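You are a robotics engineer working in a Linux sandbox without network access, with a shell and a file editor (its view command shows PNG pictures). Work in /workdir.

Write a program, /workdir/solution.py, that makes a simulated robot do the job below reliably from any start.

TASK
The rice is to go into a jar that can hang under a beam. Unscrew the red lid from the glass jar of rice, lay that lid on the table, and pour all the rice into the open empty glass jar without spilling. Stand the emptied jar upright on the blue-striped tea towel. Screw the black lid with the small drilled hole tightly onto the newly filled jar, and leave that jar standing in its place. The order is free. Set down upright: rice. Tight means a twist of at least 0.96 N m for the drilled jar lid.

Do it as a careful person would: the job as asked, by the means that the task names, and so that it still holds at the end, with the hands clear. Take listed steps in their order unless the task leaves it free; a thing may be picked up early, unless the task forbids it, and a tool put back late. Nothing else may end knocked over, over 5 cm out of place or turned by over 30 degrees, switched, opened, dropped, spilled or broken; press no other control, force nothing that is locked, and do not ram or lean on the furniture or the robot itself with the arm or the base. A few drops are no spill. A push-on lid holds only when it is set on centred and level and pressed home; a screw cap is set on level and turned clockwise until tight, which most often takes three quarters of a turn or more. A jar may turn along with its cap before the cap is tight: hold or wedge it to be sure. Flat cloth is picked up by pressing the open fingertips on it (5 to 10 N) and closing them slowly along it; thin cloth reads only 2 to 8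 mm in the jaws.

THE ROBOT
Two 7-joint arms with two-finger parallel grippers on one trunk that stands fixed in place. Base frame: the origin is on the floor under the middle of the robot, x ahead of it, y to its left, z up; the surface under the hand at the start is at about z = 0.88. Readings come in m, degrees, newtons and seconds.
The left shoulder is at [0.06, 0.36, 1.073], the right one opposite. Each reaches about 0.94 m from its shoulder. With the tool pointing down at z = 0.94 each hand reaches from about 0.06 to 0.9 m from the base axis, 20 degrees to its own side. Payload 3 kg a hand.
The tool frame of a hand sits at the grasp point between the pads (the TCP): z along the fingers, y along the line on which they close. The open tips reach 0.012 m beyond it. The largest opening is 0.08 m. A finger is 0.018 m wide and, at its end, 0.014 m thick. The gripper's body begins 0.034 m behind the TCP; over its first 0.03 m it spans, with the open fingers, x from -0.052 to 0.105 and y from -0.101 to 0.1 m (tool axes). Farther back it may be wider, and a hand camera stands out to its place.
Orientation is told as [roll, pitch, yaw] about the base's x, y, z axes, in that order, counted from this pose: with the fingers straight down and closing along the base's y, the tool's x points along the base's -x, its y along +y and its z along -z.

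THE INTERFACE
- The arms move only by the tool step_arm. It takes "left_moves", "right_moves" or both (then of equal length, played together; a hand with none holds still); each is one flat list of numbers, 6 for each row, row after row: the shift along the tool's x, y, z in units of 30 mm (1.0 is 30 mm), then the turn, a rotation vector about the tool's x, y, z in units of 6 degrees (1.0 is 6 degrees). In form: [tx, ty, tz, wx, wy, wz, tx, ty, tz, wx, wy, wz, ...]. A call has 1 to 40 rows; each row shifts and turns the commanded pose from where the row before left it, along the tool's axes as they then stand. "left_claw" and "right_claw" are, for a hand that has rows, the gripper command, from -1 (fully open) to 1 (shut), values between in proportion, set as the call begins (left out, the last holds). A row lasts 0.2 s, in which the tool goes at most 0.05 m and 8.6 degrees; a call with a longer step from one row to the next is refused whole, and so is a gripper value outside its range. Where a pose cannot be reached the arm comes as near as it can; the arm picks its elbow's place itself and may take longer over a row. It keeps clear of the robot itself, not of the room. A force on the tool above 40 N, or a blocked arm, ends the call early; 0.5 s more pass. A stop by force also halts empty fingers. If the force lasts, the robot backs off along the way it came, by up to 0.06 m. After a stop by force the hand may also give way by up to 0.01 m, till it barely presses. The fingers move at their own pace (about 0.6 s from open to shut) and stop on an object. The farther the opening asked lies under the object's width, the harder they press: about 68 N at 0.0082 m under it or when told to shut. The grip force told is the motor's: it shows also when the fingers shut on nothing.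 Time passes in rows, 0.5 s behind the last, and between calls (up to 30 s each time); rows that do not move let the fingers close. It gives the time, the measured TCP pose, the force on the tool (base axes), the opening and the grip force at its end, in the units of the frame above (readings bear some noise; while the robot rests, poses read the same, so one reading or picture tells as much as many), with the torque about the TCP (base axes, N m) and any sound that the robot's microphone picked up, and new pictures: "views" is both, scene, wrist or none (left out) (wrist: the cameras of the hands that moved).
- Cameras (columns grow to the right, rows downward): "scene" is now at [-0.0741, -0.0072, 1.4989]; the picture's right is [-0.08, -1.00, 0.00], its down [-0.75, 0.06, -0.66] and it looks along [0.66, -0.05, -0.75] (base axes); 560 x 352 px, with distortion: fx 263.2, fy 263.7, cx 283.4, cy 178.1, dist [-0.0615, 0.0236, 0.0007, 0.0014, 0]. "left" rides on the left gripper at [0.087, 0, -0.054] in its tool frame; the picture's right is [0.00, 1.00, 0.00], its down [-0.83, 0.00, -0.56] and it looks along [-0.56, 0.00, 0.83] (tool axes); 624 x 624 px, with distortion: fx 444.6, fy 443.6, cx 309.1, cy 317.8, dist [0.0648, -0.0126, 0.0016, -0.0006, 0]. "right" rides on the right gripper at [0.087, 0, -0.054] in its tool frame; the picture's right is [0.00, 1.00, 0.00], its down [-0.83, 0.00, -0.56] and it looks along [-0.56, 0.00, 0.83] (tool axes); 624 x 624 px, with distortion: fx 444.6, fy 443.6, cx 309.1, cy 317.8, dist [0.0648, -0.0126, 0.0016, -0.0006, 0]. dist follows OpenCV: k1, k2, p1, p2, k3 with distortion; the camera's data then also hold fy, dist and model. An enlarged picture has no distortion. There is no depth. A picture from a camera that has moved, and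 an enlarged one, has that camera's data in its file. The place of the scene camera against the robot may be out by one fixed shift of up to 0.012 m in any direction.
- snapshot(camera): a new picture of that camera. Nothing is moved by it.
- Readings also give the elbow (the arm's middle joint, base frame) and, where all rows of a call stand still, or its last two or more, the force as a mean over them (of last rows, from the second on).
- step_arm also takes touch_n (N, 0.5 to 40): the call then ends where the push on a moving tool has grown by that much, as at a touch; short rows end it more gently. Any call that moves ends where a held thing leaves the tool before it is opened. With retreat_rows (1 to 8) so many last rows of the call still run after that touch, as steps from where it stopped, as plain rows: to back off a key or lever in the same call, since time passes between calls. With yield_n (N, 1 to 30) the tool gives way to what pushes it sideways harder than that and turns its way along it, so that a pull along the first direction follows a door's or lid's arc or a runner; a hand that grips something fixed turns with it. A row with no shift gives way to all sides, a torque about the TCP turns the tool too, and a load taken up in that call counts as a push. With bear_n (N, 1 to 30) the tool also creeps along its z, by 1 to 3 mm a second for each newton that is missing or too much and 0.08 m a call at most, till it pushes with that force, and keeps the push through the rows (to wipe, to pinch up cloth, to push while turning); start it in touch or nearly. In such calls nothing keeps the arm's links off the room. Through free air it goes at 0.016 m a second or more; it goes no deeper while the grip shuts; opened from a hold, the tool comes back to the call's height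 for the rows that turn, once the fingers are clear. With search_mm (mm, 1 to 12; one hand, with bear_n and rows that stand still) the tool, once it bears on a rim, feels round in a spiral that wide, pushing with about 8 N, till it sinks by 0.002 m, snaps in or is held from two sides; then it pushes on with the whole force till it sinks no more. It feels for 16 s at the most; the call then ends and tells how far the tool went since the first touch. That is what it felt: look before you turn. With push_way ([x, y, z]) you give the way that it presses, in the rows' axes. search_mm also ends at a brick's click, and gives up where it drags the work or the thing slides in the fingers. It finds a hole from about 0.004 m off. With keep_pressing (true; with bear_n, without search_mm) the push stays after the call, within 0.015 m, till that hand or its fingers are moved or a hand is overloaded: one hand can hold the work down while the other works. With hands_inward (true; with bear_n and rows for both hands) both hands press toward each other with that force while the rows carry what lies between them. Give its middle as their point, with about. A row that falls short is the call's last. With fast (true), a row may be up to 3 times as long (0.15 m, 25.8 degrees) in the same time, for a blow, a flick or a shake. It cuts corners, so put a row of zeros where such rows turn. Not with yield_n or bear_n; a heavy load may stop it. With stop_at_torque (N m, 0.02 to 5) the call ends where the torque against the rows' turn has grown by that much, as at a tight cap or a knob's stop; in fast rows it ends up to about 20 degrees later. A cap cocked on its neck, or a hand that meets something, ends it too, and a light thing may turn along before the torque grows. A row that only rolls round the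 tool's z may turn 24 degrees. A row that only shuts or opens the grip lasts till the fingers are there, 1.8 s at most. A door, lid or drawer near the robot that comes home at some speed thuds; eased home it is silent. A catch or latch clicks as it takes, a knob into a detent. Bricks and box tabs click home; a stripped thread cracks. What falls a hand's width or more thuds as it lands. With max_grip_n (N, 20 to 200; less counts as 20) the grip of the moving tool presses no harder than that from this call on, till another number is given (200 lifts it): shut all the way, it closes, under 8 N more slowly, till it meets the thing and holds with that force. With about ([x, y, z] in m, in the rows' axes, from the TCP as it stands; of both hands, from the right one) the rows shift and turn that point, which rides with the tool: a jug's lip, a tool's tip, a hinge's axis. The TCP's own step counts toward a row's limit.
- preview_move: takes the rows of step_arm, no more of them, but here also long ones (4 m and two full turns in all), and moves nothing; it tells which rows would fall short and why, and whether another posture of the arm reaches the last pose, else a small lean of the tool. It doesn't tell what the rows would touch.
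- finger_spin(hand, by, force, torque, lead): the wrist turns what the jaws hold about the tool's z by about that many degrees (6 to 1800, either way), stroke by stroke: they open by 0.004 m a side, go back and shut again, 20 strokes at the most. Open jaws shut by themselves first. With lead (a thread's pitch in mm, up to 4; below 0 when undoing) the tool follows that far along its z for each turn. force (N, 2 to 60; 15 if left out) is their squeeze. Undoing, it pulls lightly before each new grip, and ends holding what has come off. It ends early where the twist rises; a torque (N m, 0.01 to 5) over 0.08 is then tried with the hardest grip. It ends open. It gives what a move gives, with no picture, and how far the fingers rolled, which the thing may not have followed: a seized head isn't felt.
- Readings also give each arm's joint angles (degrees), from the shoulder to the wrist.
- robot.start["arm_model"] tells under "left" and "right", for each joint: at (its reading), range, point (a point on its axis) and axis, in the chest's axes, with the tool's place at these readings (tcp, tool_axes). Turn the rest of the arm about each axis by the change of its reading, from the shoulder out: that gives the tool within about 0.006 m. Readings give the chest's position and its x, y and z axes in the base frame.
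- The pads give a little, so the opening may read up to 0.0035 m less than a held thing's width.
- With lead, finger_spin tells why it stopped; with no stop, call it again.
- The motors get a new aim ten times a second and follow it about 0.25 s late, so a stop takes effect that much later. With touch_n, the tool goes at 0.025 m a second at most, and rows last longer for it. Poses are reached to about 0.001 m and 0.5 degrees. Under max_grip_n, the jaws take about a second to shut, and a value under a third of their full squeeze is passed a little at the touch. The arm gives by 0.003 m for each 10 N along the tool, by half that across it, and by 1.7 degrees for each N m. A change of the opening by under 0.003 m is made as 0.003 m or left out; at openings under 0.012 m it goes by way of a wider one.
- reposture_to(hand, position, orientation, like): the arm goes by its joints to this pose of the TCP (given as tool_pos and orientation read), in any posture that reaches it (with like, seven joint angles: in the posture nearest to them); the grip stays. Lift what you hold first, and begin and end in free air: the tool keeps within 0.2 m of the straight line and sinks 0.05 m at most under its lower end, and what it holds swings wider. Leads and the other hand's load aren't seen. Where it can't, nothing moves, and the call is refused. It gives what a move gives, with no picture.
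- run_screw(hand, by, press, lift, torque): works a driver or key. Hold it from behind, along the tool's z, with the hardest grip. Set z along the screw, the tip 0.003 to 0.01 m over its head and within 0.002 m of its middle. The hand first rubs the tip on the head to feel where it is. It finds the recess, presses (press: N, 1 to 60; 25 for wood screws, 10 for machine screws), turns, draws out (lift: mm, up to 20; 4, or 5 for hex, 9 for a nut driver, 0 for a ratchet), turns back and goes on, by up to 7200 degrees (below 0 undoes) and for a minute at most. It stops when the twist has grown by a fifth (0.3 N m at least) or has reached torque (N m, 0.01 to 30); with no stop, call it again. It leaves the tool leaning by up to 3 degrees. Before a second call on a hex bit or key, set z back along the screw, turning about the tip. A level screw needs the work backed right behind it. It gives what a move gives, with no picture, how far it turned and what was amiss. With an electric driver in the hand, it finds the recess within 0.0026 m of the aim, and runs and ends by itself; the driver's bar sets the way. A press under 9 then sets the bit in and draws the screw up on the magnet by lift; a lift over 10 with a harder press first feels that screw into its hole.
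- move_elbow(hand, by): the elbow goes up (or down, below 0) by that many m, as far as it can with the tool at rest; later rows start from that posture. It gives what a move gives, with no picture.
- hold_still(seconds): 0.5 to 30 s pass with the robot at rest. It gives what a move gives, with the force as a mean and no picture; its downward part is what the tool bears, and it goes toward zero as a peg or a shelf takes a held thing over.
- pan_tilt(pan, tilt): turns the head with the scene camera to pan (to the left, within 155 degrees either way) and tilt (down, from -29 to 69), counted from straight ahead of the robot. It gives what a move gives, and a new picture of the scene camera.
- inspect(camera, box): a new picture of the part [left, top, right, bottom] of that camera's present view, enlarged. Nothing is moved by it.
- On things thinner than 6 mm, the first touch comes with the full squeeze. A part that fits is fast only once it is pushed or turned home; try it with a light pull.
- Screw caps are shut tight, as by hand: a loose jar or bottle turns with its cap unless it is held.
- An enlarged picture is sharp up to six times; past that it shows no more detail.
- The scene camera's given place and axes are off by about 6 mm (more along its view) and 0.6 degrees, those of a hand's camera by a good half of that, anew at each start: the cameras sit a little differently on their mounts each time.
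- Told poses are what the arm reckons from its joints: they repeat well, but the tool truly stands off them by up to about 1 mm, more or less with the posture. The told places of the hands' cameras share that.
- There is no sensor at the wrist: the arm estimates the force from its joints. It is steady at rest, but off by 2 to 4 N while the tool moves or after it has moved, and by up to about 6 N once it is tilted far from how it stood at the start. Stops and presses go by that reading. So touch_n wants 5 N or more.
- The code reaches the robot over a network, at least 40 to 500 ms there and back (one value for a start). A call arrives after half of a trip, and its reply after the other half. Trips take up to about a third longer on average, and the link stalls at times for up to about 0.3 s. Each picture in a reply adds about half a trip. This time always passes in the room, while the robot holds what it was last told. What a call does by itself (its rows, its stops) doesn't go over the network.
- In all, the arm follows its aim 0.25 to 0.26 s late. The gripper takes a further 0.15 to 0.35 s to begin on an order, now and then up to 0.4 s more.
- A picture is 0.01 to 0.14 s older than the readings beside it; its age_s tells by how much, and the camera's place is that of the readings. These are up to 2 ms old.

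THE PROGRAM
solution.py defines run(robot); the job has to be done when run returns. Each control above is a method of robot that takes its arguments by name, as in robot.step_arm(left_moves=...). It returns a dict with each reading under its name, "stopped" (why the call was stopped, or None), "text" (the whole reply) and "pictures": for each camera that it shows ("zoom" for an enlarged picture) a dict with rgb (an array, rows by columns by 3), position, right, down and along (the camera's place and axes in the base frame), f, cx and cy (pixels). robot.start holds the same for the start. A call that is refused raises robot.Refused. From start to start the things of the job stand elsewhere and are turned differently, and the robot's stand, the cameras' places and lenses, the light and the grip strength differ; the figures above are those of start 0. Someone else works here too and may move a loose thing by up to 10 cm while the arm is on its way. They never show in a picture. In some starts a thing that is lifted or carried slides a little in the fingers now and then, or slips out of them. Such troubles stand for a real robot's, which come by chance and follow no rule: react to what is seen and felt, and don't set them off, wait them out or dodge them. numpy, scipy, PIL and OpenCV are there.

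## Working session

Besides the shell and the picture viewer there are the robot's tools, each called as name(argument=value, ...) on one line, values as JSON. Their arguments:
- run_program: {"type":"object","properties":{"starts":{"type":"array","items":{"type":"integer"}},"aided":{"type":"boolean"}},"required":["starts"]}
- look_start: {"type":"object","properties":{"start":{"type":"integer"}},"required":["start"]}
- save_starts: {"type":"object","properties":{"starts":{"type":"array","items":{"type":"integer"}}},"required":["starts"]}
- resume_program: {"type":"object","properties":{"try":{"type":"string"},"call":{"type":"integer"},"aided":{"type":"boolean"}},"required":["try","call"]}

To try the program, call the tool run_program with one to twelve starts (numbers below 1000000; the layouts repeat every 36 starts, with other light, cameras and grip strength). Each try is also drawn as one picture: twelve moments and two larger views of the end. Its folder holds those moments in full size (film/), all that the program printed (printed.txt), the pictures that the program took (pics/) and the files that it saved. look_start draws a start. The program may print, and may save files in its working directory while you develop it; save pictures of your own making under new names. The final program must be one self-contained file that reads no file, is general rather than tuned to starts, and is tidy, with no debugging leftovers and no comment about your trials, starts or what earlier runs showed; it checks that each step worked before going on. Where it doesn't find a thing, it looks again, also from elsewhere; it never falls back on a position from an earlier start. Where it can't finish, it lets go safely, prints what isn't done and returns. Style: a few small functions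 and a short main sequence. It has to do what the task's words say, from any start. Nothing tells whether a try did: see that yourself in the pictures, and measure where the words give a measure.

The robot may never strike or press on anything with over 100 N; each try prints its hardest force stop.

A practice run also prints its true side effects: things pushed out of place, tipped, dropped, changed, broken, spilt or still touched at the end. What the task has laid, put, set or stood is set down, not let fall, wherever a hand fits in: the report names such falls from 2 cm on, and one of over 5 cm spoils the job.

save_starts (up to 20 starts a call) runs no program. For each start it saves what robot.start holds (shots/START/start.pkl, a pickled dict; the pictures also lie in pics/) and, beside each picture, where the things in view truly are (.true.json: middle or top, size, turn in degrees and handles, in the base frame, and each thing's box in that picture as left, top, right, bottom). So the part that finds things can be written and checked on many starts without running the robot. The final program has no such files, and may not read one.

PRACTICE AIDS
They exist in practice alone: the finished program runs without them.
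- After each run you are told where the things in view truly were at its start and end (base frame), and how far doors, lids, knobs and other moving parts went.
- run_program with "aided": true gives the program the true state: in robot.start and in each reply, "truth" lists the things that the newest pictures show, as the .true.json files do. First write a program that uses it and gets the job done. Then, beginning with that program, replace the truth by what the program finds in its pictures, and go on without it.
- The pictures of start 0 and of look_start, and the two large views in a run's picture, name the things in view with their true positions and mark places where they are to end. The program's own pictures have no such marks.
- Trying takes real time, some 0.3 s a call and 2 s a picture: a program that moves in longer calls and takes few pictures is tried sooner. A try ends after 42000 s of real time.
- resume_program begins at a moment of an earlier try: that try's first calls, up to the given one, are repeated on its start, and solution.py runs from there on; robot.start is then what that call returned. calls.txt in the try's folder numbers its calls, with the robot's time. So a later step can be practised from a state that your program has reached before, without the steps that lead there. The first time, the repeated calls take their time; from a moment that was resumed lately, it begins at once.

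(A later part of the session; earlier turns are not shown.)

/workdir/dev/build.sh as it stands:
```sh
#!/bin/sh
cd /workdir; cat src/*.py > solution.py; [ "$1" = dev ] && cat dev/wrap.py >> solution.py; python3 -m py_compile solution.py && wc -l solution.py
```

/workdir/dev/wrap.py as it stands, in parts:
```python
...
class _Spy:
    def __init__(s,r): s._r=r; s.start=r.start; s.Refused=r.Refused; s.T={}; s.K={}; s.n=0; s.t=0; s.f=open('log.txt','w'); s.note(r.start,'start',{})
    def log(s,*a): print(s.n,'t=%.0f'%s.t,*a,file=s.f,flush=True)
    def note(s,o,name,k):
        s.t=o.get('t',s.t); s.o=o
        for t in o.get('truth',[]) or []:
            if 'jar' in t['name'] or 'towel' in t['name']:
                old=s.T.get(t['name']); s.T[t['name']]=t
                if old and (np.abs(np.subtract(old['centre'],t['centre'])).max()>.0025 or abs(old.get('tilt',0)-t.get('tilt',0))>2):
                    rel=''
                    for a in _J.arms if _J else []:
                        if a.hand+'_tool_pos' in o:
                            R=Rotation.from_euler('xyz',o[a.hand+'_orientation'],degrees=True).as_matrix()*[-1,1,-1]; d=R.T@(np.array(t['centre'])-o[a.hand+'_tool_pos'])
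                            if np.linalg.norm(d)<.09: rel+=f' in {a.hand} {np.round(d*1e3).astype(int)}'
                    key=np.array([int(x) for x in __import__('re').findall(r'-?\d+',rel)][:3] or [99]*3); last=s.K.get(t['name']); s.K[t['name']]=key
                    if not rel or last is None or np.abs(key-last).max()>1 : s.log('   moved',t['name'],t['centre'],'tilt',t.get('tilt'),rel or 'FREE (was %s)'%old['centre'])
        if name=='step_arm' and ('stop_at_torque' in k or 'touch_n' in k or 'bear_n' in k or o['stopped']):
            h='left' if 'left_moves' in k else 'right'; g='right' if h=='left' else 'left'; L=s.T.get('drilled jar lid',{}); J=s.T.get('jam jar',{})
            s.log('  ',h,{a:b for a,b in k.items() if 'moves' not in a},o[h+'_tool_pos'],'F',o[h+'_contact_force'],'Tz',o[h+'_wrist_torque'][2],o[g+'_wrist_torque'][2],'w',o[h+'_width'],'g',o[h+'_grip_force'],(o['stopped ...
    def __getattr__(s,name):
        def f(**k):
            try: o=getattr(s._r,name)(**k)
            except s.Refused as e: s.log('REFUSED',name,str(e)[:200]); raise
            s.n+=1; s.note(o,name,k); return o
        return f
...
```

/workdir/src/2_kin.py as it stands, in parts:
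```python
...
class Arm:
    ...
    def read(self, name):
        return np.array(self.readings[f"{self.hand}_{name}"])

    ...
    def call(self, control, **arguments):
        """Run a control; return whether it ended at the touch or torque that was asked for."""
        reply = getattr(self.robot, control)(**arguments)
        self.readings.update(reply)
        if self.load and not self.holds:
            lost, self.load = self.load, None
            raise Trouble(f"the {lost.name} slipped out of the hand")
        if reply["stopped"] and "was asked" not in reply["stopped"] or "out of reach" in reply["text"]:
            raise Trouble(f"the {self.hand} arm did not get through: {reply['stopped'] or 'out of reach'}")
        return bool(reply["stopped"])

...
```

run_program(starts=[23,37,38,40,41,42], aided=true)

```text
start 23: the program ran to its end; ended at 529 s after 264 calls; force stops 0; side effects: jar a/cap is still touched; picture: runs/016_start23/film.png
truly, at the start (base frame, m): rice jar middle [0.376, -0.255, 0.942], turned -150.0 degrees; jam jar middle [0.355, 0.027, 0.942], turned 4.0 degrees; tea towel middle [0.672, 0.199, 0.881], its own corners [[0.488, 0.329, 0.882], [0.486, 0.086, 0.881], [0.847, 0.077, 0.882], [0.85, 0.32, 0.882]], 100% lying open; drill driver chuck middle [0.613, -0.505, 1.098], turned to 0.0 degrees (shut 0.0, open 360.0); jar lid middle [0.376, -0.255, 1.001], turned -150.0 degrees; drill driver direction switch middle [0.567, -0.576, 1.062], slid to 0.004 (shut -0.004, open 0.004); drill driver trigger middle [0.58, -0.563, 1.043], slid to -0.0 (shut 0.0, open 0.009); drill driver middle [0.56, -0.586, 1.017], turned 55.0 degrees; timber block middle [0.54, -0.21, 0.902], turned -86.0 degrees;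 wood screw middle [0.546, -0.399, 0.887], turned 166.0 degrees; wood screw middle [0.557, -0.401, 0.887], turned -149.0 degrees; wood screw middle [0.514, -0.4, 0.887], turned 16.0 degrees; cross screwdriver middle [0.67, -0.4, 0.895], turned -82.0 degrees; wood screw middle [0.528, -0.401, 0.887], turned -19.0 degrees; screw tin middle [0.53, -0.4, 0.888], turned -90.0 degrees; wood screw middle [0.503, -0.4, 0.887], turned -29.0 degrees
truly, at the end (base frame, m): rice jar middle [0.7, 0.209, 0.943], turned -60.0 degrees; jam jar middle [0.355, 0.028, 0.942], turned 4.0 degrees; tea towel middle [0.672, 0.199, 0.881], its own corners [[0.488, 0.329, 0.882], [0.486, 0.086, 0.881], [0.847, 0.077, 0.882], [0.85, 0.32, 0.882]], 100% lying open; drilled jar lid middle [0.483, 0.554, 1.332], turned -90.0 degrees; gear slider middle [0.564, -0.591, 1.133], slid to 0.0 (shut 0.0, open 0.01); drill driver chuck middle [0.613, -0.505, 1.098], turned to 0.0 degrees (shut 0.0, open 360.0); drill driver direction switch middle [0.567, -0.576, 1.062], slid to 0.004 (shut -0.004, open 0.004); drill driver middle [0.56, -0.586, 1.017], turned 55.0 degrees; drill driver trigger middle [0.58, -0.563, 1.043], slid to -0.0 (shut 0.0, open 0.009); battery pack middle [0.574, -0.573, 0.906], turned 53.0 degrees; drill driver battery release middle [0.602, -0.524, 0.91], turned to -0.0 degrees (shut 0.0, open 10.0)
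truly, parts that move: drill driver chuck turns from 0 (shut) to 360 (open) degrees: 0 at the start, 0 to 0 on the way, 0 at the end; drill driver direction switch slides from -4 (shut) to 4 (open) mm: 4 at the start, 4 to 4 on the way, 4 at the end; drill driver trigger slides from 0 (shut) to 9 (open) mm: -0 at the start, -0 to -0 on the way, -0 at the end; drill driver battery release turns from 0 (shut) to 10 (open) degrees: -0 at the start, -0 to -0 on the way, -0 at the end; gear slider slides from 0 (shut) to 10 (open) mm: 0 at the start, 0 to 0 on the way, 0 at the end
While screwing the black lid on: the black lid does not sit on the jar.
While screwing the black lid on: there is no clear way to reach the black lid.
While screwing the black lid on: there is no clear way to reach the black lid.
Not done: screwing the black lid on

start 37: the program ran to its end; ended at 185 s after 90 calls; force stops 0; side effects: none; picture: runs/016_start37/film.png
truly, at the start (base frame, m): rice jar middle [0.361, -0.346, 0.942], turned 161.0 degrees; jam jar middle [0.344, -0.096, 0.942], turned -82.0 degrees; tea towel middle [0.672, 0.2, 0.881], its own corners [[0.488, 0.329, 0.882], [0.486, 0.086, 0.881], [0.847, 0.077, 0.882], [0.85, 0.32, 0.882]], 100% lying open; drill driver chuck middle [0.613, -0.505, 1.098], turned to 0.0 degrees (shut 0.0, open 360.0); gear slider middle [0.564, -0.59, 1.133], slid to 0.0 (shut 0.0, open 0.01); jar lid middle [0.361, -0.346, 1.001], turned 161.0 degrees; drill driver trigger middle [0.58, -0.563, 1.043], slid to -0.0 (shut 0.0, open 0.009); drill driver middle [0.56, -0.586, 1.017], turned 55.0 degrees; timber block middle [0.54, -0.21, 0.902], turned -86.0 degrees; wood screw middle [0.514, -0.399, 0.887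], turned 16.0 degrees; wood screw middle [0.547, -0.399, 0.887], turned 166.0 degrees; wood screw middle [0.529, -0.4, 0.887], turned -19.0 degrees; wood screw middle [0.503, -0.4, 0.887], turned -29.0 degrees; wood screw middle [0.557, -0.4, 0.887], turned -149.0 degrees; screw tin middle [0.53, -0.4, 0.888], turned -90.0 degrees; cross screwdriver middle [0.67, -0.4, 0.895], turned -82.0 degrees
truly, at the end (base frame, m): rice jar middle [0.361, -0.346, 0.942], turned 161.0 degrees; jam jar middle [0.344, -0.096, 0.942], turned -82.0 degrees; tea towel middle [0.672, 0.2, 0.881], its own corners [[0.488, 0.329, 0.882], [0.486, 0.086, 0.881], [0.847, 0.077, 0.882], [0.85, 0.32, 0.882]], 100% lying open; gear slider middle [0.564, -0.59, 1.133], slid to 0.0 (shut 0.0, open 0.01); drill driver chuck middle [0.613, -0.505, 1.098], turned to 0.0 degrees (shut 0.0, open 360.0); drill driver middle [0.56, -0.586, 1.017], turned 55.0 degrees; drill driver trigger middle [0.58, -0.563, 1.043], slid to -0.0 (shut 0.0, open 0.009); jar lid middle [0.361, -0.346, 1.001], turned 161.0 degrees; battery pack middle [0.574, -0.573, 0.906], turned 53.0 degrees; drill driver battery release middle [0.602, -0.524, 0.91], turned to -0.0 degrees (shut 0.0, open 10.0)
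truly, parts that move: drill driver chuck turns from 0 (shut) to 360 (open) degrees: 0 at the start, 0 to 0 on the way, 0 at the end; gear slider slides from 0 (shut) to 10 (open) mm: 0 at the start, 0 to 0 on the way, 0 at the end; drill driver trigger slides from 0 (shut) to 9 (open) mm: -0 at the start, -0 to -0 on the way, -0 at the end; drill driver battery release turns from 0 (shut) to 10 (open) degrees: -0 at the start, -0 to -0 on the way, -0 at the end
While unscrewing the red lid: it found no way there; nothing moved.
While unscrewing the red lid: it found no way there; nothing moved.
While unscrewing the red lid: it found no way there; nothing moved.
Not done: unscrewing the red lid

start 38: the program ran to its end; ended at 468 s after 207 calls; force stops 0; side effects: jar a/cap on the floor; picture: runs/016_start38/film.png
truly, at the start (base frame, m): rice jar middle [0.25, 0.007, 0.942], turned 132.0 degrees; jam jar middle [0.432, 0.014, 0.942], turned 91.0 degrees; tea towel middle [0.672, 0.2, 0.881], its own corners [[0.488, 0.329, 0.882], [0.486, 0.086, 0.881], [0.847, 0.077, 0.882], [0.85, 0.32, 0.882]], 100% lying open; timber block middle [0.54, -0.21, 0.902], turned -86.0 degrees; drill driver chuck middle [0.613, -0.505, 1.098], turned to 0.0 degrees (shut 0.0, open 360.0); jar lid middle [0.25, 0.007, 1.001], turned 132.0 degrees
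truly, at the end (base frame, m): rice jar middle [0.7, 0.2, 0.943], turned 104.0 degrees; jam jar middle [0.432, 0.012, 0.942], turned 91.0 degrees; tea towel middle [0.672, 0.2, 0.881], its own corners [[0.488, 0.329, 0.882], [0.486, 0.086, 0.881], [0.847, 0.077, 0.882], [0.85, 0.32, 0.882]], 100% lying open; gear slider middle [0.564, -0.59, 1.133], slid to 0.0 (shut 0.0, open 0.01); drill driver chuck middle [0.613, -0.505, 1.098], turned to 0.0 degrees (shut 0.0, open 360.0); drill driver direction switch middle [0.568, -0.576, 1.062], slid to 0.004 (shut -0.004, open 0.004); drill driver middle [0.56, -0.586, 1.017], turned 55.0 degrees
truly, parts that move: drill driver chuck turns from 0 (shut) to 360 (open) degrees: 0 at the start, 0 to 0 on the way, 0 at the end; drill driver battery release turns from 0 (shut) to 10 (open) degrees: -0 at the start, -0 to -0 on the way, -0 at the end; drill driver trigger slides from 0 (shut) to 9 (open) mm: -0 at the start, -0 to -0 on the way, -0 at the end; gear slider slides from 0 (shut) to 10 (open) mm: 0 at the start, 0 to 0 on the way, 0 at the end; drill driver direction switch slides from -4 (shut) to 4 (open) mm: 4 at the start, 4 to 4 on the way, 4 at the end
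While screwing the black lid on: the black lid does not sit on the jar.
While screwing the black lid on: there is no clear way to reach the black lid.

    self.call("reposture_to", hand=self.hand, position=pose[:3, 3].tolist(),
    ~~~~~~~~~^^^^^^^^^^^^^^^^^^^^^^^^^^^^^^^^^^^^^^^^^^^^^^^^^^^^^^^^^^^^^^^
              orientation=angles.tolist(), like=np.degrees(posture).tolist())
              ^^^^^^^^^^^^^^^^^^^^^^^^^^^^^^^^^^^^^^^^^^^^^^^^^^^^^^^^^^^^^^^
  File "solution.py", line 224, in call
    raise Trouble(f"the {self.hand} arm did not get through: {reply['stopped'] or 'out of reach'}")
<run_path>.Trouble: the right arm did not get through: stopped (left hand): the held thing left the tool; the commanded pose is now the measured one

start 40: the program ran to its end; ended at 397 s after 215 calls; force stops 0; side effects: none; picture: runs/016_start40/film.png
truly, at the start (base frame, m): rice jar middle [0.443, -0.045, 0.942], turned -92.0 degrees; jam jar middle [0.277, -0.176, 0.942], turned -47.0 degrees; tea towel middle [0.672, 0.199, 0.881], its own corners [[0.488, 0.329, 0.882], [0.486, 0.086, 0.881], [0.847, 0.077, 0.882], [0.85, 0.32, 0.882]], 100% lying open; drill driver chuck middle [0.613, -0.505, 1.098], turned to 0.0 degrees (shut 0.0, open 360.0); gear slider middle [0.564, -0.591, 1.133], slid to 0.0 (shut 0.0, open 0.01); jar lid middle [0.443, -0.045, 1.001], turned -92.0 degrees; drill driver direction switch middle [0.567, -0.576, 1.062], slid to 0.004 (shut -0.004, open 0.004); drill driver trigger middle [0.58, -0.563, 1.043], slid to -0.0 (shut 0.0, open 0.009); timber block middle [0.54, -0.21, 0.902], turned -86.0 degrees; drill driver middle [0.56, -0.586, 1.017], turned 55.0 degrees
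truly, at the end (base frame, m): rice jar middle [0.701, 0.19, 0.943], turned -34.0 degrees; jam jar middle [0.277, -0.176, 0.942], turned -47.0 degrees; tea towel middle [0.672, 0.199, 0.881], its own corners [[0.488, 0.329, 0.882], [0.486, 0.086, 0.881], [0.847, 0.077, 0.882], [0.85, 0.32, 0.882]], 100% lying open; gear slider middle [0.564, -0.591, 1.133], slid to 0.0 (shut 0.0, open 0.01); drill driver chuck middle [0.613, -0.505, 1.098], turned to 0.0 degrees (shut 0.0, open 360.0); drill driver direction switch middle [0.567, -0.576, 1.062], slid to 0.004 (shut -0.004, open 0.004); drill driver middle [0.56, -0.586, 1.017], turned 55.0 degrees; drill driver trigger middle [0.58, -0.563, 1.043], slid to -0.0 (shut 0.0, open 0.009); battery pack middle [0.574, -0.573, 0.906], turned 53.0 degrees; drill driver battery release middle [0.602, -0.524, 0.91], turned to -0.0 degrees (shut 0.0, open 10.0)
truly, parts that move: drill driver chuck turns from 0 (shut) to 360 (open) degrees: 0 at the start, 0 to 0 on the way, 0 at the end; gear slider slides from 0 (shut) to 10 (open) mm: 0 at the start, 0 to 0 on the way, 0 at the end; drill driver direction switch slides from -4 (shut) to 4 (open) mm: 4 at the start, 4 to 4 on the way, 4 at the end; drill driver trigger slides from 0 (shut) to 9 (open) mm: -0 at the start, -0 to -0 on the way, -0 at the end; drill driver battery release turns from 0 (shut) to 10 (open) degrees: -0 at the start, -0 to -0 on the way, -0 at the end
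While screwing the black lid on: it found no way there; nothing moved.
While screwing the black lid on: the black lid is not where it was.
While screwing the black lid on: the black lid slipped out of the hand.
Not done: screwing the black lid on

start 41: the program ran to its end; ended at 442 s after 231 calls; force stops 0; side effects: none; picture: runs/016_start41/film.png
truly, at the start (base frame, m): rice jar middle [0.374, -0.255, 0.942], turned -29.0 degrees; jam jar middle [0.419, -0.015, 0.942], turned 105.0 degrees; tea towel middle [0.672, 0.25, 0.881], its own corners [[0.488, 0.379, 0.882], [0.486, 0.136, 0.881], [0.847, 0.127, 0.882], [0.85, 0.37, 0.882]], 100% lying open; jar lid middle [0.374, -0.255, 1.001], turned -29.0 degrees; drill driver chuck middle [0.613, -0.455, 1.098], turned to 0.0 degrees (shut 0.0, open 360.0); timber block middle [0.54, -0.16, 0.902], turned -86.0 degrees; gear slider middle [0.564, -0.54, 1.133], slid to 0.0 (shut 0.0, open 0.01); wood screw middle [0.514, -0.349, 0.887], turned 16.0 degrees; drill driver direction switch middle [0.568, -0.526, 1.062], slid to 0.004 (shut -0.004, open 0.004); drill driver trigger middle [0.58, -0.513, 1.043], slid to -0.0 (shut 0.0, open 0.009); wood screw middle [0.503, -0.35, 0.887], turned -29.0 degrees; wood screw middle [0.547, -0.349, 0.887], turned 166.0 degrees; wood screw middle [0.529, -0.35, 0.887], turned -19.0 degrees; screw tin middle [0.53, -0.35, 0.888], turned -90.0 degrees
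truly, at the end (base frame, m): rice jar middle [0.701, 0.247, 0.943], turned 77.0 degrees; jam jar middle [0.416, -0.022, 0.942], turned 99.0 degrees; tea towel middle [0.672, 0.25, 0.881], its own corners [[0.488, 0.379, 0.882], [0.486, 0.136, 0.881], [0.847, 0.127, 0.882], [0.85, 0.37, 0.882]], 100% lying open; gear slider middle [0.564, -0.54, 1.133], slid to 0.0 (shut 0.0, open 0.01); drill driver direction switch middle [0.568, -0.526, 1.062], slid to 0.004 (shut -0.004, open 0.004); drill driver chuck middle [0.613, -0.455, 1.098], turned to 0.0 degrees (shut 0.0, open 360.0); drill driver middle [0.56, -0.536, 1.017], turned 55.0 degrees; drill driver trigger middle [0.58, -0.513, 1.043], slid to -0.0 (shut 0.0, open 0.009); battery pack middle [0.574, -0.523, 0.906], turned 53.0 degrees
truly, parts that move: drill driver chuck turns from 0 (shut) to 360 (open) degrees: 0 at the start, 0 to 0 on the way, 0 at the end; gear slider slides from 0 (shut) to 10 (open) mm: 0 at the start, 0 to 0 on the way, 0 at the end; drill driver direction switch slides from -4 (shut) to 4 (open) mm: 4 at the start, 4 to 4 on the way, 4 at the end; drill driver trigger slides from 0 (shut) to 9 (open) mm: -0 at the start, -0 to -0 on the way, -0 at the end; drill driver battery release turns from 0 (shut) to 10 (open) degrees: -0 at the start, -0 to -0 on the way, -0 at the end
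While pouring the rice: the left arm did not get through: out of reach.
While screwing the black lid on: the right arm did not get through: stopped in row 19 (right hand): the torque grew by the amount asked; the commanded pose is now the measured one.
While screwing the black lid on: there is no clear way to reach the black lid.
While screwing the black lid on: there is no clear way to reach the black lid.
Not done: screwing the black lid on

start 42: the program ran to its end; ended at 364 s after 177 calls; force stops 0; side effects: jar a/cap on the floor; jar a is still touched; picture: runs/016_start42/film.png
truly, at the start (base frame, m): rice jar middle [0.291, -0.147, 0.942], turned -135.0 degrees; jam jar middle [0.34, 0.006, 0.942], turned -114.0 degrees; tea towel middle [0.672, 0.25, 0.881], its own corners [[0.488, 0.379, 0.882], [0.486, 0.136, 0.881], [0.847, 0.127, 0.882], [0.85, 0.37, 0.882]], 100% lying open; drill driver chuck middle [0.613, -0.455, 1.098], turned to 0.0 degrees (shut 0.0, open 360.0); jar lid middle [0.291, -0.147, 1.001], turned -135.0 degrees; timber block middle [0.54, -0.16, 0.902], turned -86.0 degrees; drill driver trigger middle [0.58, -0.513, 1.043], slid to -0.0 (shut 0.0, open 0.009)
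truly, at the end (base frame, m): rice jar middle [0.581, 0.248, 0.943], turned -135.0 degrees; jam jar middle [0.34, 0.005, 0.943], turned -114.0 degrees; tea towel middle [0.672, 0.25, 0.881], its own corners [[0.488, 0.379, 0.882], [0.486, 0.136, 0.881], [0.847, 0.127, 0.882], [0.85, 0.37, 0.882]], 100% lying open; timber block middle [0.54, -0.16, 0.902], turned -86.0 degrees; jar lid middle [0.65, 0.049, 0.885], turned 49.0 degrees
truly, parts that move: drill driver chuck turns from 0 (shut) to 360 (open) degrees: 0 at the start, 0 to 0 on the way, 0 at the end; drill driver trigger slides from 0 (shut) to 9 (open) mm: -0 at the start, -0 to -0 on the way, -0 at the end; drill driver battery release turns from 0 (shut) to 10 (open) degrees: -0 at the start, -0 to -0 on the way, -0 at the end; drill driver direction switch slides from -4 (shut) to 4 (open) mm: 4 at the start, 4 to 4 on the way, 4 at the end; gear slider slides from 0 (shut) to 10 (open) mm: 0 at the start, 0 to 0 on the way, 0 at the end
While screwing the black lid on: the black lid does not sit on the jar.
 travel
    arm.travel(posture, self.room(arm))
    ~~~~~~~~~~^^^^^^^^^^^^^^^^^^^^^^^^^
  File "solution.py", line 268, in travel
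    self.call("reposture_to", hand=self.hand, position=pose[:3, 3].tolist(),
    ~~~~~~~~~^^^^^^^^^^^^^^^^^^^^^^^^^^^^^^^^^^^^^^^^^^^^^^^^^^^^^^^^^^^^^^^
              orientation=angles.tolist(), like=np.degrees(posture).tolist())
              ^^^^^^^^^^^^^^^^^^^^^^^^^^^^^^^^^^^^^^^^^^^^^^^^^^^^^^^^^^^^^^^
  File "solution.py", line 222, in call
    raise Trouble(f"the {lost.name} slipped out of the hand")
<run_path>.Trouble: the black lid slipped out of the hand
```

```bash
cd /workdir; for s in 23 38 42; do echo == $s; awk '/screw_on/{p=1} p' runs/016_start$s/log.txt | cut -c1-200 | head -24; done; echo; grep -h -B3 -A2 'REFUSED' runs/016_start37/log.txt | head -12| cut -c1-200
```

```text
== 23
146 t=316 screw_on
146 t=316 find black lid
146 t=316 find second jar
146 t=316   plan_hold second jar [0.3552 0.027 ] ('right', 180, np.float64(3.5), np.float64(4.4)) 3s
149 t=325 pick left black lid 
150 t=325   look left black lid [0.3402 0.142 ] shift 2.2 match 0.59 err [0.2 2. ] tool [2.  0.2]
151 t=332    left {'touch_n': 8} [0.3406, 0.143, 0.893] F [-0.5, 1.6, 1.3] Tz -0.14 0.15 w 0.0799 g 0.0 
152 t=334 hold second jar right  
153 t=337    moved drilled jar lid [0.34, 0.139, 1.093] tilt 0  in left [-3  0  8]
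163 t=353   look right second jar [0.3582 0.0275] shift 3.0 match 0.63 err [3.2 0.5] tool [0.  0.5]
170 t=365   look left second jar [0.3537 0.028 ] shift 4.5 match 0.49 err [-1.3  1. ] tool [1.2 1. ]
173 t=371   look left second jar [0.3537 0.0295] shift 1.5 match 0.54 err [-1.3  1.5] tool [1.2 1.5]
176 t=377    left {'touch_n': 6} [0.3535, 0.0291, 1.0183] F [-0.1, 0.8, 1.2] Tz -0.07 0.33 w 0.0683 g 68.1 ft hand): the force on the tool changed by as much as was asked; the commanded pose now li
177 t=378    left {'touch_n': 6} [0.3535, 0.029, 1.0182] F [-0.7, 0.1, 0.7] Tz -0.08 0.37 w 0.0683 g 67.7 ft hand): the force on the tool changed by as much as was asked; the commanded pose now li
177 t=378   !! screw_on the black lid does not sit on the jar
177 t=378 withdraw
188 t=402 screw_on
188 t=402 find black lid
188 t=402 survey 
217 t=449   !! look the black lid is not where it was
225 t=461   !! look the black lid is not where it was
229 t=466   !! look the black lid is not where it was
229 t=466 survey 
259 t=515   look right black lid [ 0.5152 -0.4055] shift 10.5 match 0.35 err [  32.2 -959.5] tool [-847.1 -451.8]
== 38
134 t=314 screw_on
134 t=314 find black lid
134 t=314 find second jar
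134 t=314   plan_hold second jar [0.4325 0.0127] ('right', 0, np.float64(4.2), np.float64(4.1)) 3s
139 t=326 pick left black lid 
140 t=326   look left black lid [0.3407 0.1393] shift 1.8 match 0.62 err [ 0.7 -0.8] tool [1.  0.3]
141 t=333    left {'touch_n': 8} [0.3412, 0.1401, 0.8942] F [-0.3, 0.1, 1.0] Tz 0.18 -0.21 w 0.0795 g 0.2 
142 t=336 hold second jar right  
143 t=339    moved drilled jar lid [0.339, 0.141, 1.091] tilt 0  in left [-1  0  9]
153 t=356   look right second jar [0.433  0.0147] shift 2.1 match 0.67 err [1.  0.7] tool [ 0.  -0.8]
158 t=365   look left second jar [0.4335 0.0127] shift 2.1 match 0.58 err [ 1.5 -1.3] tool [1.5 1.3]
161 t=371   look left second jar [0.4335 0.0107] shift 2.0 match 0.58 err [ 1.5 -1.3] tool [1.5 1.3]
164 t=378    left {'touch_n': 6} [0.4343, 0.0109, 1.0194] F [-0.4, -0.5, 1.4] Tz 0.05 -0.29 w 0.0669 g 67.2 ft hand): the force on the tool changed by as much as was asked; the commanded pose now li
165 t=380    left {'touch_n': 6} [0.4345, 0.0108, 1.0193] F [-0.1, -1.4, 0.1] Tz 0.04 -0.23 w 0.0669 g 67.4 ft hand): the force on the tool changed by as much as was asked; the commanded pose now li
165 t=380   !! screw_on the black lid does not sit on the jar
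165 t=380 withdraw
174 t=401 screw_on
174 t=401 find black lid
174 t=401 survey 
176 t=406    moved drilled jar lid [0.408, 0.284, 1.348] tilt 0  in left [ 0  0 13]
178 t=410    moved drilled jar lid [0.221, 0.169, 1.338] tilt 0  in left [ 0  1 16]
202 t=453   look right black lid [ 0.5158 -0.4098] shift 6.3 match 0.35 err [  32.8 -966.8] tool [-966.8   31.1]
202 t=453 find second jar
202 t=453   plan_hold second jar [0.4335 0.0107] ('right', -30, np.float64(2.8), np.float64(4.3)) 3s
== 42
143 t=298 screw_on
143 t=298 find black lid
143 t=298 find second jar
143 t=298   plan_hold second jar [0.34   0.0068] ('right', -15, np.float64(3.3), np.float64(4.2)) 3s
146 t=306 pick left black lid 
147 t=306   look left black lid [0.3422 0.19  ] shift 2.1 match 0.58 err [ 2.2 -0. ] tool [ 1.9 -1.1]
148 t=312    left {'touch_n': 8} [0.3419, 0.1907, 0.8939] F [1.0, -3.7, 1.7] Tz 0.18 -0.03 w 0.0801 g 0.1 
149 t=314 hold second jar right  
150 t=317    moved drilled jar lid [0.341, 0.19, 1.093] tilt 0  in left [-1  0  7]
159 t=331   look right second jar [0.3405 0.0058] shift 1.1 match 0.64 err [ 0.5 -0.2] tool [0.  0.1]
166 t=343   look left second jar [0.3415 0.0058] shift 1.0 match 0.67 err [ 1.5 -0.2] tool [ 1.5 -0.2]
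169 t=348   look left second jar [0.3415 0.0053] shift 0.5 match 0.71 err [ 1.5 -0.7] tool [1.6 0.3]
170 t=351    moved drilled jar lid [0.342, 0.006, 1.038] tilt 0  in left [-1  0 10]
172 t=354    left {'touch_n': 6} [0.3412, 0.0041, 1.0206] F [-0.7, -2.7, 1.7] Tz 0.16 0.06 w 0.066 g 65.6 ft hand): the force on the tool changed by as much as was asked; the commanded pose now li
173 t=356    left {'touch_n': 6} [0.3414, 0.0043, 1.0205] F [1.9, -2.8, 0.9] Tz 0.06 0.19 w 0.066 g 66.1 ft hand): the force on the tool changed by as much as was asked; the commanded pose now li
173 t=356   !! screw_on the black lid does not sit on the jar
173 t=356 withdraw
176 t=362    moved drilled jar lid [0.509, 0.274, 1.263] tilt 4  in left [ 0  0 16]
177 t=363   !! withdraw the black lid slipped out of the hand
177 t=363 Traceback (most recent call last):
  File "solution.py", line 950, in run
    step()
    ~~~~^^
  File "solution.py", line 1000, in g

66 t=122 find rice jar
66 t=122   plan_hold rice jar [ 0.361  -0.3463] ('left', -45, np.float64(26.0), np.float64(5.4)) 2s
66 t=122 hold rice jar left  
69 t=134 REFUSED reposture_to it found no way there; nothing moved
69 t=134 withdraw
73 t=144 unscrew
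--
73 t=144 find rice jar
73 t=144   plan_hold rice jar [ 0.361  -0.3463] ('left', -45, np.float64(26.0), np.float64(5.4)) 2s
73 t=144 hold rice jar left  
76 t=156 REFUSED reposture_to it found no way there; nothing moved
76 t=156 withdraw
```

```bash
cd /workdir && for s in 40 41; do echo == $s; awk '/ pour/{p=1} p' runs/016_start$s/log.txt | cut -c1-220 | head -60; done; grep -h FREE runs/016*/log.txt
```

```text
== 40
116 t=204 pour
116 t=204 find second jar
122 t=216    moved rice jar [0.387, -0.177, 0.982] tilt 0  in left [0 0 4]
127 t=225   look right second jar [ 0.2772 -0.1788] shift 2.7 match 0.58 err [ 0.2 -2.8] tool [2.8 0.2]
132 t=252 stand_on_towel
134 t=255 put left  
135 t=264    moved rice jar [0.701, 0.19, 0.976] tilt 0  in left [-5  0  4]
136 t=265    left {'touch_n': 15} [0.6989, 0.1931, 0.9672] F [3.6, 0.8, 1.0] Tz -0.39 -0.08 w 0.0704 g 67.1 
137 t=267    left {'touch_n': 6} [0.6986, 0.193, 0.9485] F [3.5, -0.1, 0.4] Tz -0.21 -0.15 w 0.0704 g 67.5 ft hand): the force on the tool changed by as much as was asked; the commanded pose now li
138 t=268    left {'touch_n': 6} [0.6987, 0.1929, 0.9484] F [0.6, 0.3, 1.1] Tz -0.03 -0.15 w 0.0704 g 67.2 ft hand): the force on the tool changed by as much as was asked; the commanded pose now li
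146 t=280   look left rice jar [0.7022 0.1904] shift 1.8 match 0.73 err [1.2 0.4] tool [-0.2  1.2]
146 t=280 screw_on
146 t=280 find black lid
146 t=280 find second jar
146 t=280   plan_hold second jar [ 0.2772 -0.1788] ('right', -60, np.float64(3.4), np.float64(5.7)) 3s
149 t=289 pick left black lid 
150 t=289   look left black lid [0.3405 0.1397] shift 0.0 match 0.60 err [ 0.5 -0.3] tool [ 0.6 -0. ]
151 t=296    left {'touch_n': 8} [0.3409, 0.1393, 0.8934] F [0.3, -2.0, -1.5] Tz 0.3 0.02 w 0.08 g 0.1 
152 t=298 hold second jar right  
153 t=300    moved drilled jar lid [0.339, 0.14, 1.092] tilt 0  in left [-1  0  8]
163 t=314   look right second jar [ 0.2767 -0.1768] shift 2.1 match 0.64 err [-0.3 -0.8] tool [-0.   0.6]
165 t=319 REFUSED reposture_to it found no way there; nothing moved
165 t=319 withdraw
172 t=332 screw_on
172 t=332 find black lid
172 t=332 survey 
180 t=344    moved drilled jar lid [0.469, 0.406, 1.341] tilt 2  in left [-1  0 14]
199 t=370   look right black lid [ 0.5155 -0.411 ] shift 3.5 match 0.36 err [  32.5 -968. ] tool [-968.2   25.7]
199 t=370 find second jar
199 t=370   plan_hold second jar [ 0.2767 -0.1768] ('left', -120, np.float64(2.8), np.float64(6.2)) 3s
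204 t=381 pick right black lid 
205 t=381   !! look the black lid is not where it was
205 t=381   !! pick the black lid is not where it was
205 t=381   !! screw_on the black lid is not where it was
205 t=381 withdraw
208 t=387 screw_on
208 t=387 find black lid
208 t=387 survey 
210 t=390    moved drilled jar lid [0.392, 0.271, 0.936] tilt 122 FREE (was [0.47, 0.406, 1.341])
210 t=390   !! survey the black lid slipped out of the hand
210 t=390   !! find the black lid slipped out of the hand
210 t=390   !! screw_on the black lid slipped out of the hand
210 t=390 withdraw
== 41
111 t=195 pour
111 t=195 find second jar
115 t=205    moved rice jar [0.35, -0.107, 1.093] tilt 0  in left [0 0 4]
115 t=205   !! pour the left arm did not get through: out of reach
115 t=205 withdraw
115 t=205 pour
115 t=205 find second jar
123 t=224   look right second jar [ 0.419  -0.0158] shift 2.5 match 0.50 err [ 0.  -0.8] tool [0.7 0.4]
128 t=251 stand_on_towel
132 t=257 put left  
134 t=266    left {'touch_n': 15} [0.6994, 0.245, 0.9675] F [1.3, 4.1, 0.3] Tz -0.06 0.03 w 0.0702 g 67.3 
135 t=268    left {'touch_n': 6} [0.6998, 0.2451, 0.9426] F [-0.5, 4.5, 1.2] Tz -0.26 0.03 w 0.0702 g 66.5 eft hand): the force on the tool changed by as much as was asked; the commanded pose now l
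136 t=269    left {'touch_n': 6} [0.6998, 0.2447, 0.9425] F [0.1, 3.1, 1.9] Tz -0.16 0.03 w 0.0702 g 67.2 ft hand): the force on the tool changed by as much as was asked; the commanded pose now li
138 t=274    moved jam jar [0.417, -0.023, 0.942] tilt 0 FREE (was [0.419, -0.015, 0.942])
142 t=278   look left rice jar [0.7003 0.2481] shift 0.7 match 0.71 err [-0.7  1.1] tool [ 1.1 -0.7]
142 t=278 screw_on
142 t=278 find black lid
142 t=278 find second jar
142 t=278   plan_hold second jar [ 0.419  -0.0158] ('left', -120, np.float64(3.1), np.float64(4.1)) 3s
149 t=291 pick right black lid 
150 t=291   look right black lid [0.3404 0.1898] shift 0.5 match 0.60 err [ 0.4 -0.2] tool [ 0.5 -0.1]
151 t=297    right {'touch_n': 8} [0.3408, 0.1907, 0.894] F [2.2, 0.8, 0.1] Tz 0.14 -0.26 w 0.0796 g 0.0 
152 t=299 hold second jar left  
153 t=302    moved drilled jar lid [0.34, 0.19, 1.091] tilt 0  in right [0 0 9]
161 t=315   look left second jar [ 0.4155 -0.0228] shift 7.8 match 0.63 err [-1.5  0.2] tool [0.  1.4]
168 t=325   look right second jar [ 0.416  -0.0238] shift 1.1 match 0.59 err [-1.  -0.8] tool [1.2 0.5]
171 t=330   look right second jar [ 0.4165 -0.0238] shift 0.5 match 0.64 err [-0.5 -0.8] tool [0.9 0.1]
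173 t=333    moved drilled jar lid [0.416, -0.023, 1.029] tilt 0  in left [87  0  4] in right [0 1 9]
174 t=336    moved drilled jar lid [0.416, -0.023, 1.005] tilt 0  in left [63  0  4] in right [0 1 8]
174 t=336    right {'touch_n': 6} [0.4166, -0.023, 1.013] F [3.7, 1.9, 0.6] Tz 0.04 -0.03 w 0.0683 g 67.3 ight hand): the force on the tool changed by as much as was asked; the commanded pose now 
175 t=337    right {'touch_n': 6} [0.4166, -0.023, 1.013] F [2.2, 0.8, 0.6] Tz -0.02 -0.15 w 0.0683 g 68.3 ght hand): the force on the tool changed by as much as was asked; the commanded pose now l
176 t=343    right {'bear_n': 8, 'stop_at_torque': 1.4} [0.4166, -0.0227, 1.012] F [1.1, -2.7, 8.3] Tz 0.13 -0.06 w 0.0683 g 68.2  lid 152.0 [0.416, -0.023, 1.003] jar 100.0
181 t=357    right {'bear_n': 8, 'stop_at_torque': 1.4} [0.4164, -0.0231, 1.0066] F [0.8, 1.0, 5.6] Tz 0.14 -0.03 w 0.0683 g 68.3  lid 96.0 [0.416, -0.023, 1.002] jar 101.0
186 t=370    right {'bear_n': 8, 'stop_at_torque': 1.4} [0.4161, -0.0234, 1.0074] F [1.3, 1.4, 1.8] Tz 0.0 -0.13 w 0.0667 g 60.9 ight hand): the torque grew by the amount asked; the commanded pose is now the measured on 
186 t=370   !! screw_on the right arm did not get through: stopped in row 19 (right hand): the torque grew by the amount asked; the commanded pose is now the measured one
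186 t=370 withdraw
198 t=393 screw_on
198 t=393 find black lid
198 t=393 survey 
228 t=433   look right black lid [ 0.5145 -0.3485] shift 8.7 match 0.37 err [  98.5 -326.5] tool [ 233.5 -248.6]
228 t=433 find second jar
228 t=433   plan_hold second jar [ 0.4165 -0.0238] ('left', -120, np.float64(2.9), np.float64(4.0)) 3s
228 t=433   !! screw_on there is no clear way to reach the black lid
228 t=433 withdraw
231 t=442 screw_on
231 t=442 find black lid
231 t=442 find second jar
231 t=442   plan_hold second jar [ 0.4165 -0.0238] ('left', -120, np.float64(2.9), np.float64(4.0)) 3s
231 t=442   !! screw_on there is no clear way to reach the black lid
231 t=442 withdraw
210 t=390    moved drilled jar lid [0.392, 0.271, 0.936] tilt 122 FREE (was [0.47, 0.406, 1.341])
138 t=274    moved jam jar [0.417, -0.023, 0.942] tilt 0 FREE (was [0.419, -0.015, 0.942])
```

```bash
cd /workdir
python3 - <<'E'
s=open('dev/wrap.py').read()
s=s.replace("s.f=open('log.txt','w');","s.f=open('log.txt','w'); s.j=open('calls.jsonl','w');")
s=s.replace("""except s.Refused as e: s.log('REFUSED',name,str(e)[:200]); raise""","""except s.Refused as e: s.log('REFUSED',name,str(e)[:200]); s.dump(name,k,{'refused':str(e)}); raise""")
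s=s.replace("s.n+=1; s.note(o,name,k); return o","s.n+=1; s.dump(name,k,o); s.note(o,name,k); return o")
s=s.replace("    def note(s,o,name,k):","""    def dump(s,name,k,o): print(__import__('json').dumps(dict(n=s.n,name=name,args=k,**{a:b for a,b in o.items() if a not in('pictures','arm_model')}),default=lambda x:np.asarray(x).tolist()),file=s.j,flush=True)
    def note(s,o,name,k):""")
open('dev/wrap.py','w').write(s)
s=open('src/2_kin.py').read()
s=s.replace('"was asked" not in','"asked" not in')
open('src/2_kin.py','w').write(s)
E
dev/build.sh dev; ls runs/016_start41 runs/016_start41/film; head -c 600 runs/016_start41/printed.txt
```

```text
1018 solution.py
runs/016_start41:
calls.txt
film
film.png
log.txt
pics
printed.txt
solution.py

runs/016_start41/film:
00_0s.png
01_23s.png
02_44s.png
03_72s.png
04_97s.png
05_130s.png
06_157s.png
07_197s.png
08_254s.png
09_315s.png
10_370s.png
11_442s.png
While pouring the rice: the left arm did not get through: out of reach.
While screwing the black lid on: the right arm did not get through: stopped in row 19 (right hand): the torque grew by the amount asked; the commanded pose is now the measured one.
While screwing the black lid on: there is no clear way to reach the black lid.
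While screwing the black lid on: there is no clear way to reach the black lid.
Not done: screwing the black lid on
```

run_program(starts=[37,40,41], aided=true)

```text
start 37: the program ran to its end; ended at 184 s after 91 calls; force stops 0; side effects: none; picture: runs/017_start37/film.png
truly, at the start (base frame, m): rice jar middle [0.361, -0.346, 0.942], turned 161.0 degrees; jam jar middle [0.344, -0.096, 0.942], turned -82.0 degrees; tea towel middle [0.672, 0.2, 0.881], its own corners [[0.488, 0.329, 0.882], [0.486, 0.086, 0.881], [0.847, 0.077, 0.882], [0.85, 0.32, 0.882]], 100% lying open; drill driver chuck middle [0.613, -0.505, 1.098], turned to 0.0 degrees (shut 0.0, open 360.0); gear slider middle [0.564, -0.59, 1.133], slid to 0.0 (shut 0.0, open 0.01); jar lid middle [0.361, -0.346, 1.001], turned 161.0 degrees; drill driver trigger middle [0.58, -0.563, 1.043], slid to -0.0 (shut 0.0, open 0.009); drill driver middle [0.56, -0.586, 1.017], turned 55.0 degrees; timber block middle [0.54, -0.21, 0.902], turned -86.0 degrees; wood screw middle [0.514, -0.399, 0.887], turned 16.0 degrees; wood screw middle [0.547, -0.399, 0.887], turned 166.0 degrees; wood screw middle [0.529, -0.4, 0.887], turned -19.0 degrees; wood screw middle [0.503, -0.4, 0.887], turned -29.0 degrees; wood screw middle [0.557, -0.4, 0.887], turned -149.0 degrees; screw tin middle [0.53, -0.4, 0.888], turned -90.0 degrees; cross screwdriver middle [0.67, -0.4, 0.895], turned -82.0 degrees
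truly, at the end (base frame, m): rice jar middle [0.361, -0.346, 0.942], turned 161.0 degrees; jam jar middle [0.344, -0.096, 0.942], turned -82.0 degrees; tea towel middle [0.672, 0.2, 0.881], its own corners [[0.488, 0.329, 0.882], [0.486, 0.086, 0.881], [0.847, 0.077, 0.882], [0.85, 0.32, 0.882]], 100% lying open; gear slider middle [0.564, -0.59, 1.133], slid to 0.0 (shut 0.0, open 0.01); drill driver chuck middle [0.613, -0.505, 1.098], turned to 0.0 degrees (shut 0.0, open 360.0); drill driver middle [0.56, -0.586, 1.017], turned 55.0 degrees; drill driver trigger middle [0.58, -0.563, 1.043], slid to -0.0 (shut 0.0, open 0.009); jar lid middle [0.361, -0.346, 1.001], turned 161.0 degrees; battery pack middle [0.574, -0.573, 0.906], turned 53.0 degrees; drill driver battery release middle [0.602, -0.524, 0.91], turned to -0.0 degrees (shut 0.0, open 10.0)
truly, parts that move: drill driver chuck turns from 0 (shut) to 360 (open) degrees: 0 at the start, 0 to 0 on the way, 0 at the end; gear slider slides from 0 (shut) to 10 (open) mm: 0 at the start, 0 to 0 on the way, 0 at the end; drill driver trigger slides from 0 (shut) to 9 (open) mm: -0 at the start, -0 to -0 on the way, -0 at the end; drill driver battery release turns from 0 (shut) to 10 (open) degrees: -0 at the start, -0 to -0 on the way, -0 at the end
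While unscrewing the red lid: it found no way there; nothing moved.
While unscrewing the red lid: it found no way there; nothing moved.
While unscrewing the red lid: it found no way there; nothing moved.
Not done: unscrewing the red lid

start 40: the program ran to its end; ended at 407 s after 225 calls; force stops 0; side effects: jar a/cap on the floor; picture: runs/017_start40/film.png
truly, at the start (base frame, m): rice jar middle [0.443, -0.045, 0.942], turned -92.0 degrees; jam jar middle [0.277, -0.176, 0.942], turned -47.0 degrees; tea towel middle [0.672, 0.199, 0.881], its own corners [[0.488, 0.329, 0.882], [0.486, 0.086, 0.881], [0.847, 0.077, 0.882], [0.85, 0.32, 0.882]], 100% lying open; drill driver chuck middle [0.613, -0.505, 1.098], turned to 0.0 degrees (shut 0.0, open 360.0); gear slider middle [0.564, -0.591, 1.133], slid to 0.0 (shut 0.0, open 0.01); jar lid middle [0.443, -0.045, 1.001], turned -92.0 degrees; drill driver direction switch middle [0.567, -0.576, 1.062], slid to 0.004 (shut -0.004, open 0.004); drill driver trigger middle [0.58, -0.563, 1.043], slid to -0.0 (shut 0.0, open 0.009); timber block middle [0.54, -0.21, 0.902], turned -86.0 degrees; drill driver middle [0.56, -0.586, 1.017], turned 55.0 degrees
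truly, at the end (base frame, m): rice jar middle [0.701, 0.192, 0.943], turned -34.0 degrees; jam jar middle [0.277, -0.176, 0.942], turned -47.0 degrees; tea towel middle [0.672, 0.199, 0.881], its own corners [[0.488, 0.329, 0.882], [0.486, 0.086, 0.881], [0.847, 0.077, 0.882], [0.85, 0.32, 0.882]], 100% lying open; gear slider middle [0.564, -0.591, 1.133], slid to 0.0 (shut 0.0, open 0.01); drill driver chuck middle [0.613, -0.505, 1.098], turned to 0.0 degrees (shut 0.0, open 360.0); drill driver direction switch middle [0.567, -0.576, 1.062], slid to 0.004 (shut -0.004, open 0.004); drill driver middle [0.56, -0.586, 1.017], turned 55.0 degrees; drill driver trigger middle [0.58, -0.563, 1.043], slid to -0.0 (shut 0.0, open 0.009); battery pack middle [0.574, -0.573, 0.906], turned 53.0 degrees; drill driver battery release middle [0.602, -0.524, 0.91], turned to -0.0 degrees (shut 0.0, open 10.0)
truly, parts that move: drill driver chuck turns from 0 (shut) to 360 (open) degrees: 0 at the start, 0 to 0 on the way, 0 at the end; gear slider slides from 0 (shut) to 10 (open) mm: 0 at the start, 0 to 0 on the way, 0 at the end; drill driver direction switch slides from -4 (shut) to 4 (open) mm: 4 at the start, 4 to 4 on the way, 4 at the end; drill driver trigger slides from 0 (shut) to 9 (open) mm: -0 at the start, -0 to -0 on the way, -0 at the end; drill driver battery release turns from 0 (shut) to 10 (open) degrees: -0 at the start, -0 to -0 on the way, -0 at the end
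While screwing the black lid on: it found no way there; nothing moved.
While screwing the black lid on: the black lid slipped out of the hand.
While screwing the black lid on: the black lid has moved.
Not done: screwing the black lid on

start 41: the program ran to its end; ended at 395 s after 199 calls; force stops 0; side effects: none; picture: runs/017_start41/film.png
truly, at the start (base frame, m): rice jar middle [0.374, -0.255, 0.942], turned -29.0 degrees; jam jar middle [0.419, -0.015, 0.942], turned 105.0 degrees; tea towel middle [0.672, 0.25, 0.881], its own corners [[0.488, 0.379, 0.882], [0.486, 0.136, 0.881], [0.847, 0.127, 0.882], [0.85, 0.37, 0.882]], 100% lying open; jar lid middle [0.374, -0.255, 1.001], turned -29.0 degrees; drill driver chuck middle [0.613, -0.455, 1.098], turned to 0.0 degrees (shut 0.0, open 360.0); timber block middle [0.54, -0.16, 0.902], turned -86.0 degrees; gear slider middle [0.564, -0.54, 1.133], slid to 0.0 (shut 0.0, open 0.01); wood screw middle [0.514, -0.349, 0.887], turned 16.0 degrees; drill driver direction switch middle [0.568, -0.526, 1.062], slid to 0.004 (shut -0.004, open 0.004); drill driver trigger middle [0.58, -0.513, 1.043], slid to -0.0 (shut 0.0, open 0.009); wood screw middle [0.503, -0.35, 0.887], turned -29.0 degrees; wood screw middle [0.547, -0.349, 0.887], turned 166.0 degrees; wood screw middle [0.529, -0.35, 0.887], turned -19.0 degrees; screw tin middle [0.53, -0.35, 0.888], turned -90.0 degrees
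truly, at the end (base frame, m): rice jar middle [0.641, 0.24, 0.943], turned 101.0 degrees; jam jar middle [0.418, -0.015, 0.942], turned 103.0 degrees; tea towel middle [0.672, 0.25, 0.881], its own corners [[0.488, 0.379, 0.882], [0.486, 0.136, 0.881], [0.847, 0.127, 0.882], [0.85, 0.37, 0.882]], 100% lying open; gear slider middle [0.564, -0.54, 1.133], slid to 0.0 (shut 0.0, open 0.01); drill driver direction switch middle [0.568, -0.526, 1.062], slid to 0.004 (shut -0.004, open 0.004); drill driver chuck middle [0.613, -0.455, 1.098], turned to 0.0 degrees (shut 0.0, open 360.0); drill driver middle [0.56, -0.536, 1.017], turned 55.0 degrees; drill driver trigger middle [0.58, -0.513, 1.043], slid to -0.0 (shut 0.0, open 0.009); battery pack middle [0.574, -0.523, 0.906], turned 53.0 degrees
truly, parts that move: drill driver chuck turns from 0 (shut) to 360 (open) degrees: 0 at the start, 0 to 0 on the way, 0 at the end; gear slider slides from 0 (shut) to 10 (open) mm: 0 at the start, 0 to 0 on the way, 0 at the end; drill driver direction switch slides from -4 (shut) to 4 (open) mm: 4 at the start, 4 to 4 on the way, 4 at the end; drill driver trigger slides from 0 (shut) to 9 (open) mm: -0 at the start, -0 to -0 on the way, -0 at the end; drill driver battery release turns from 0 (shut) to 10 (open) degrees: -0 at the start, -0 to -0 on the way, -0 at the end
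While pouring the rice: the left arm did not get through: out of reach.
Done.
```

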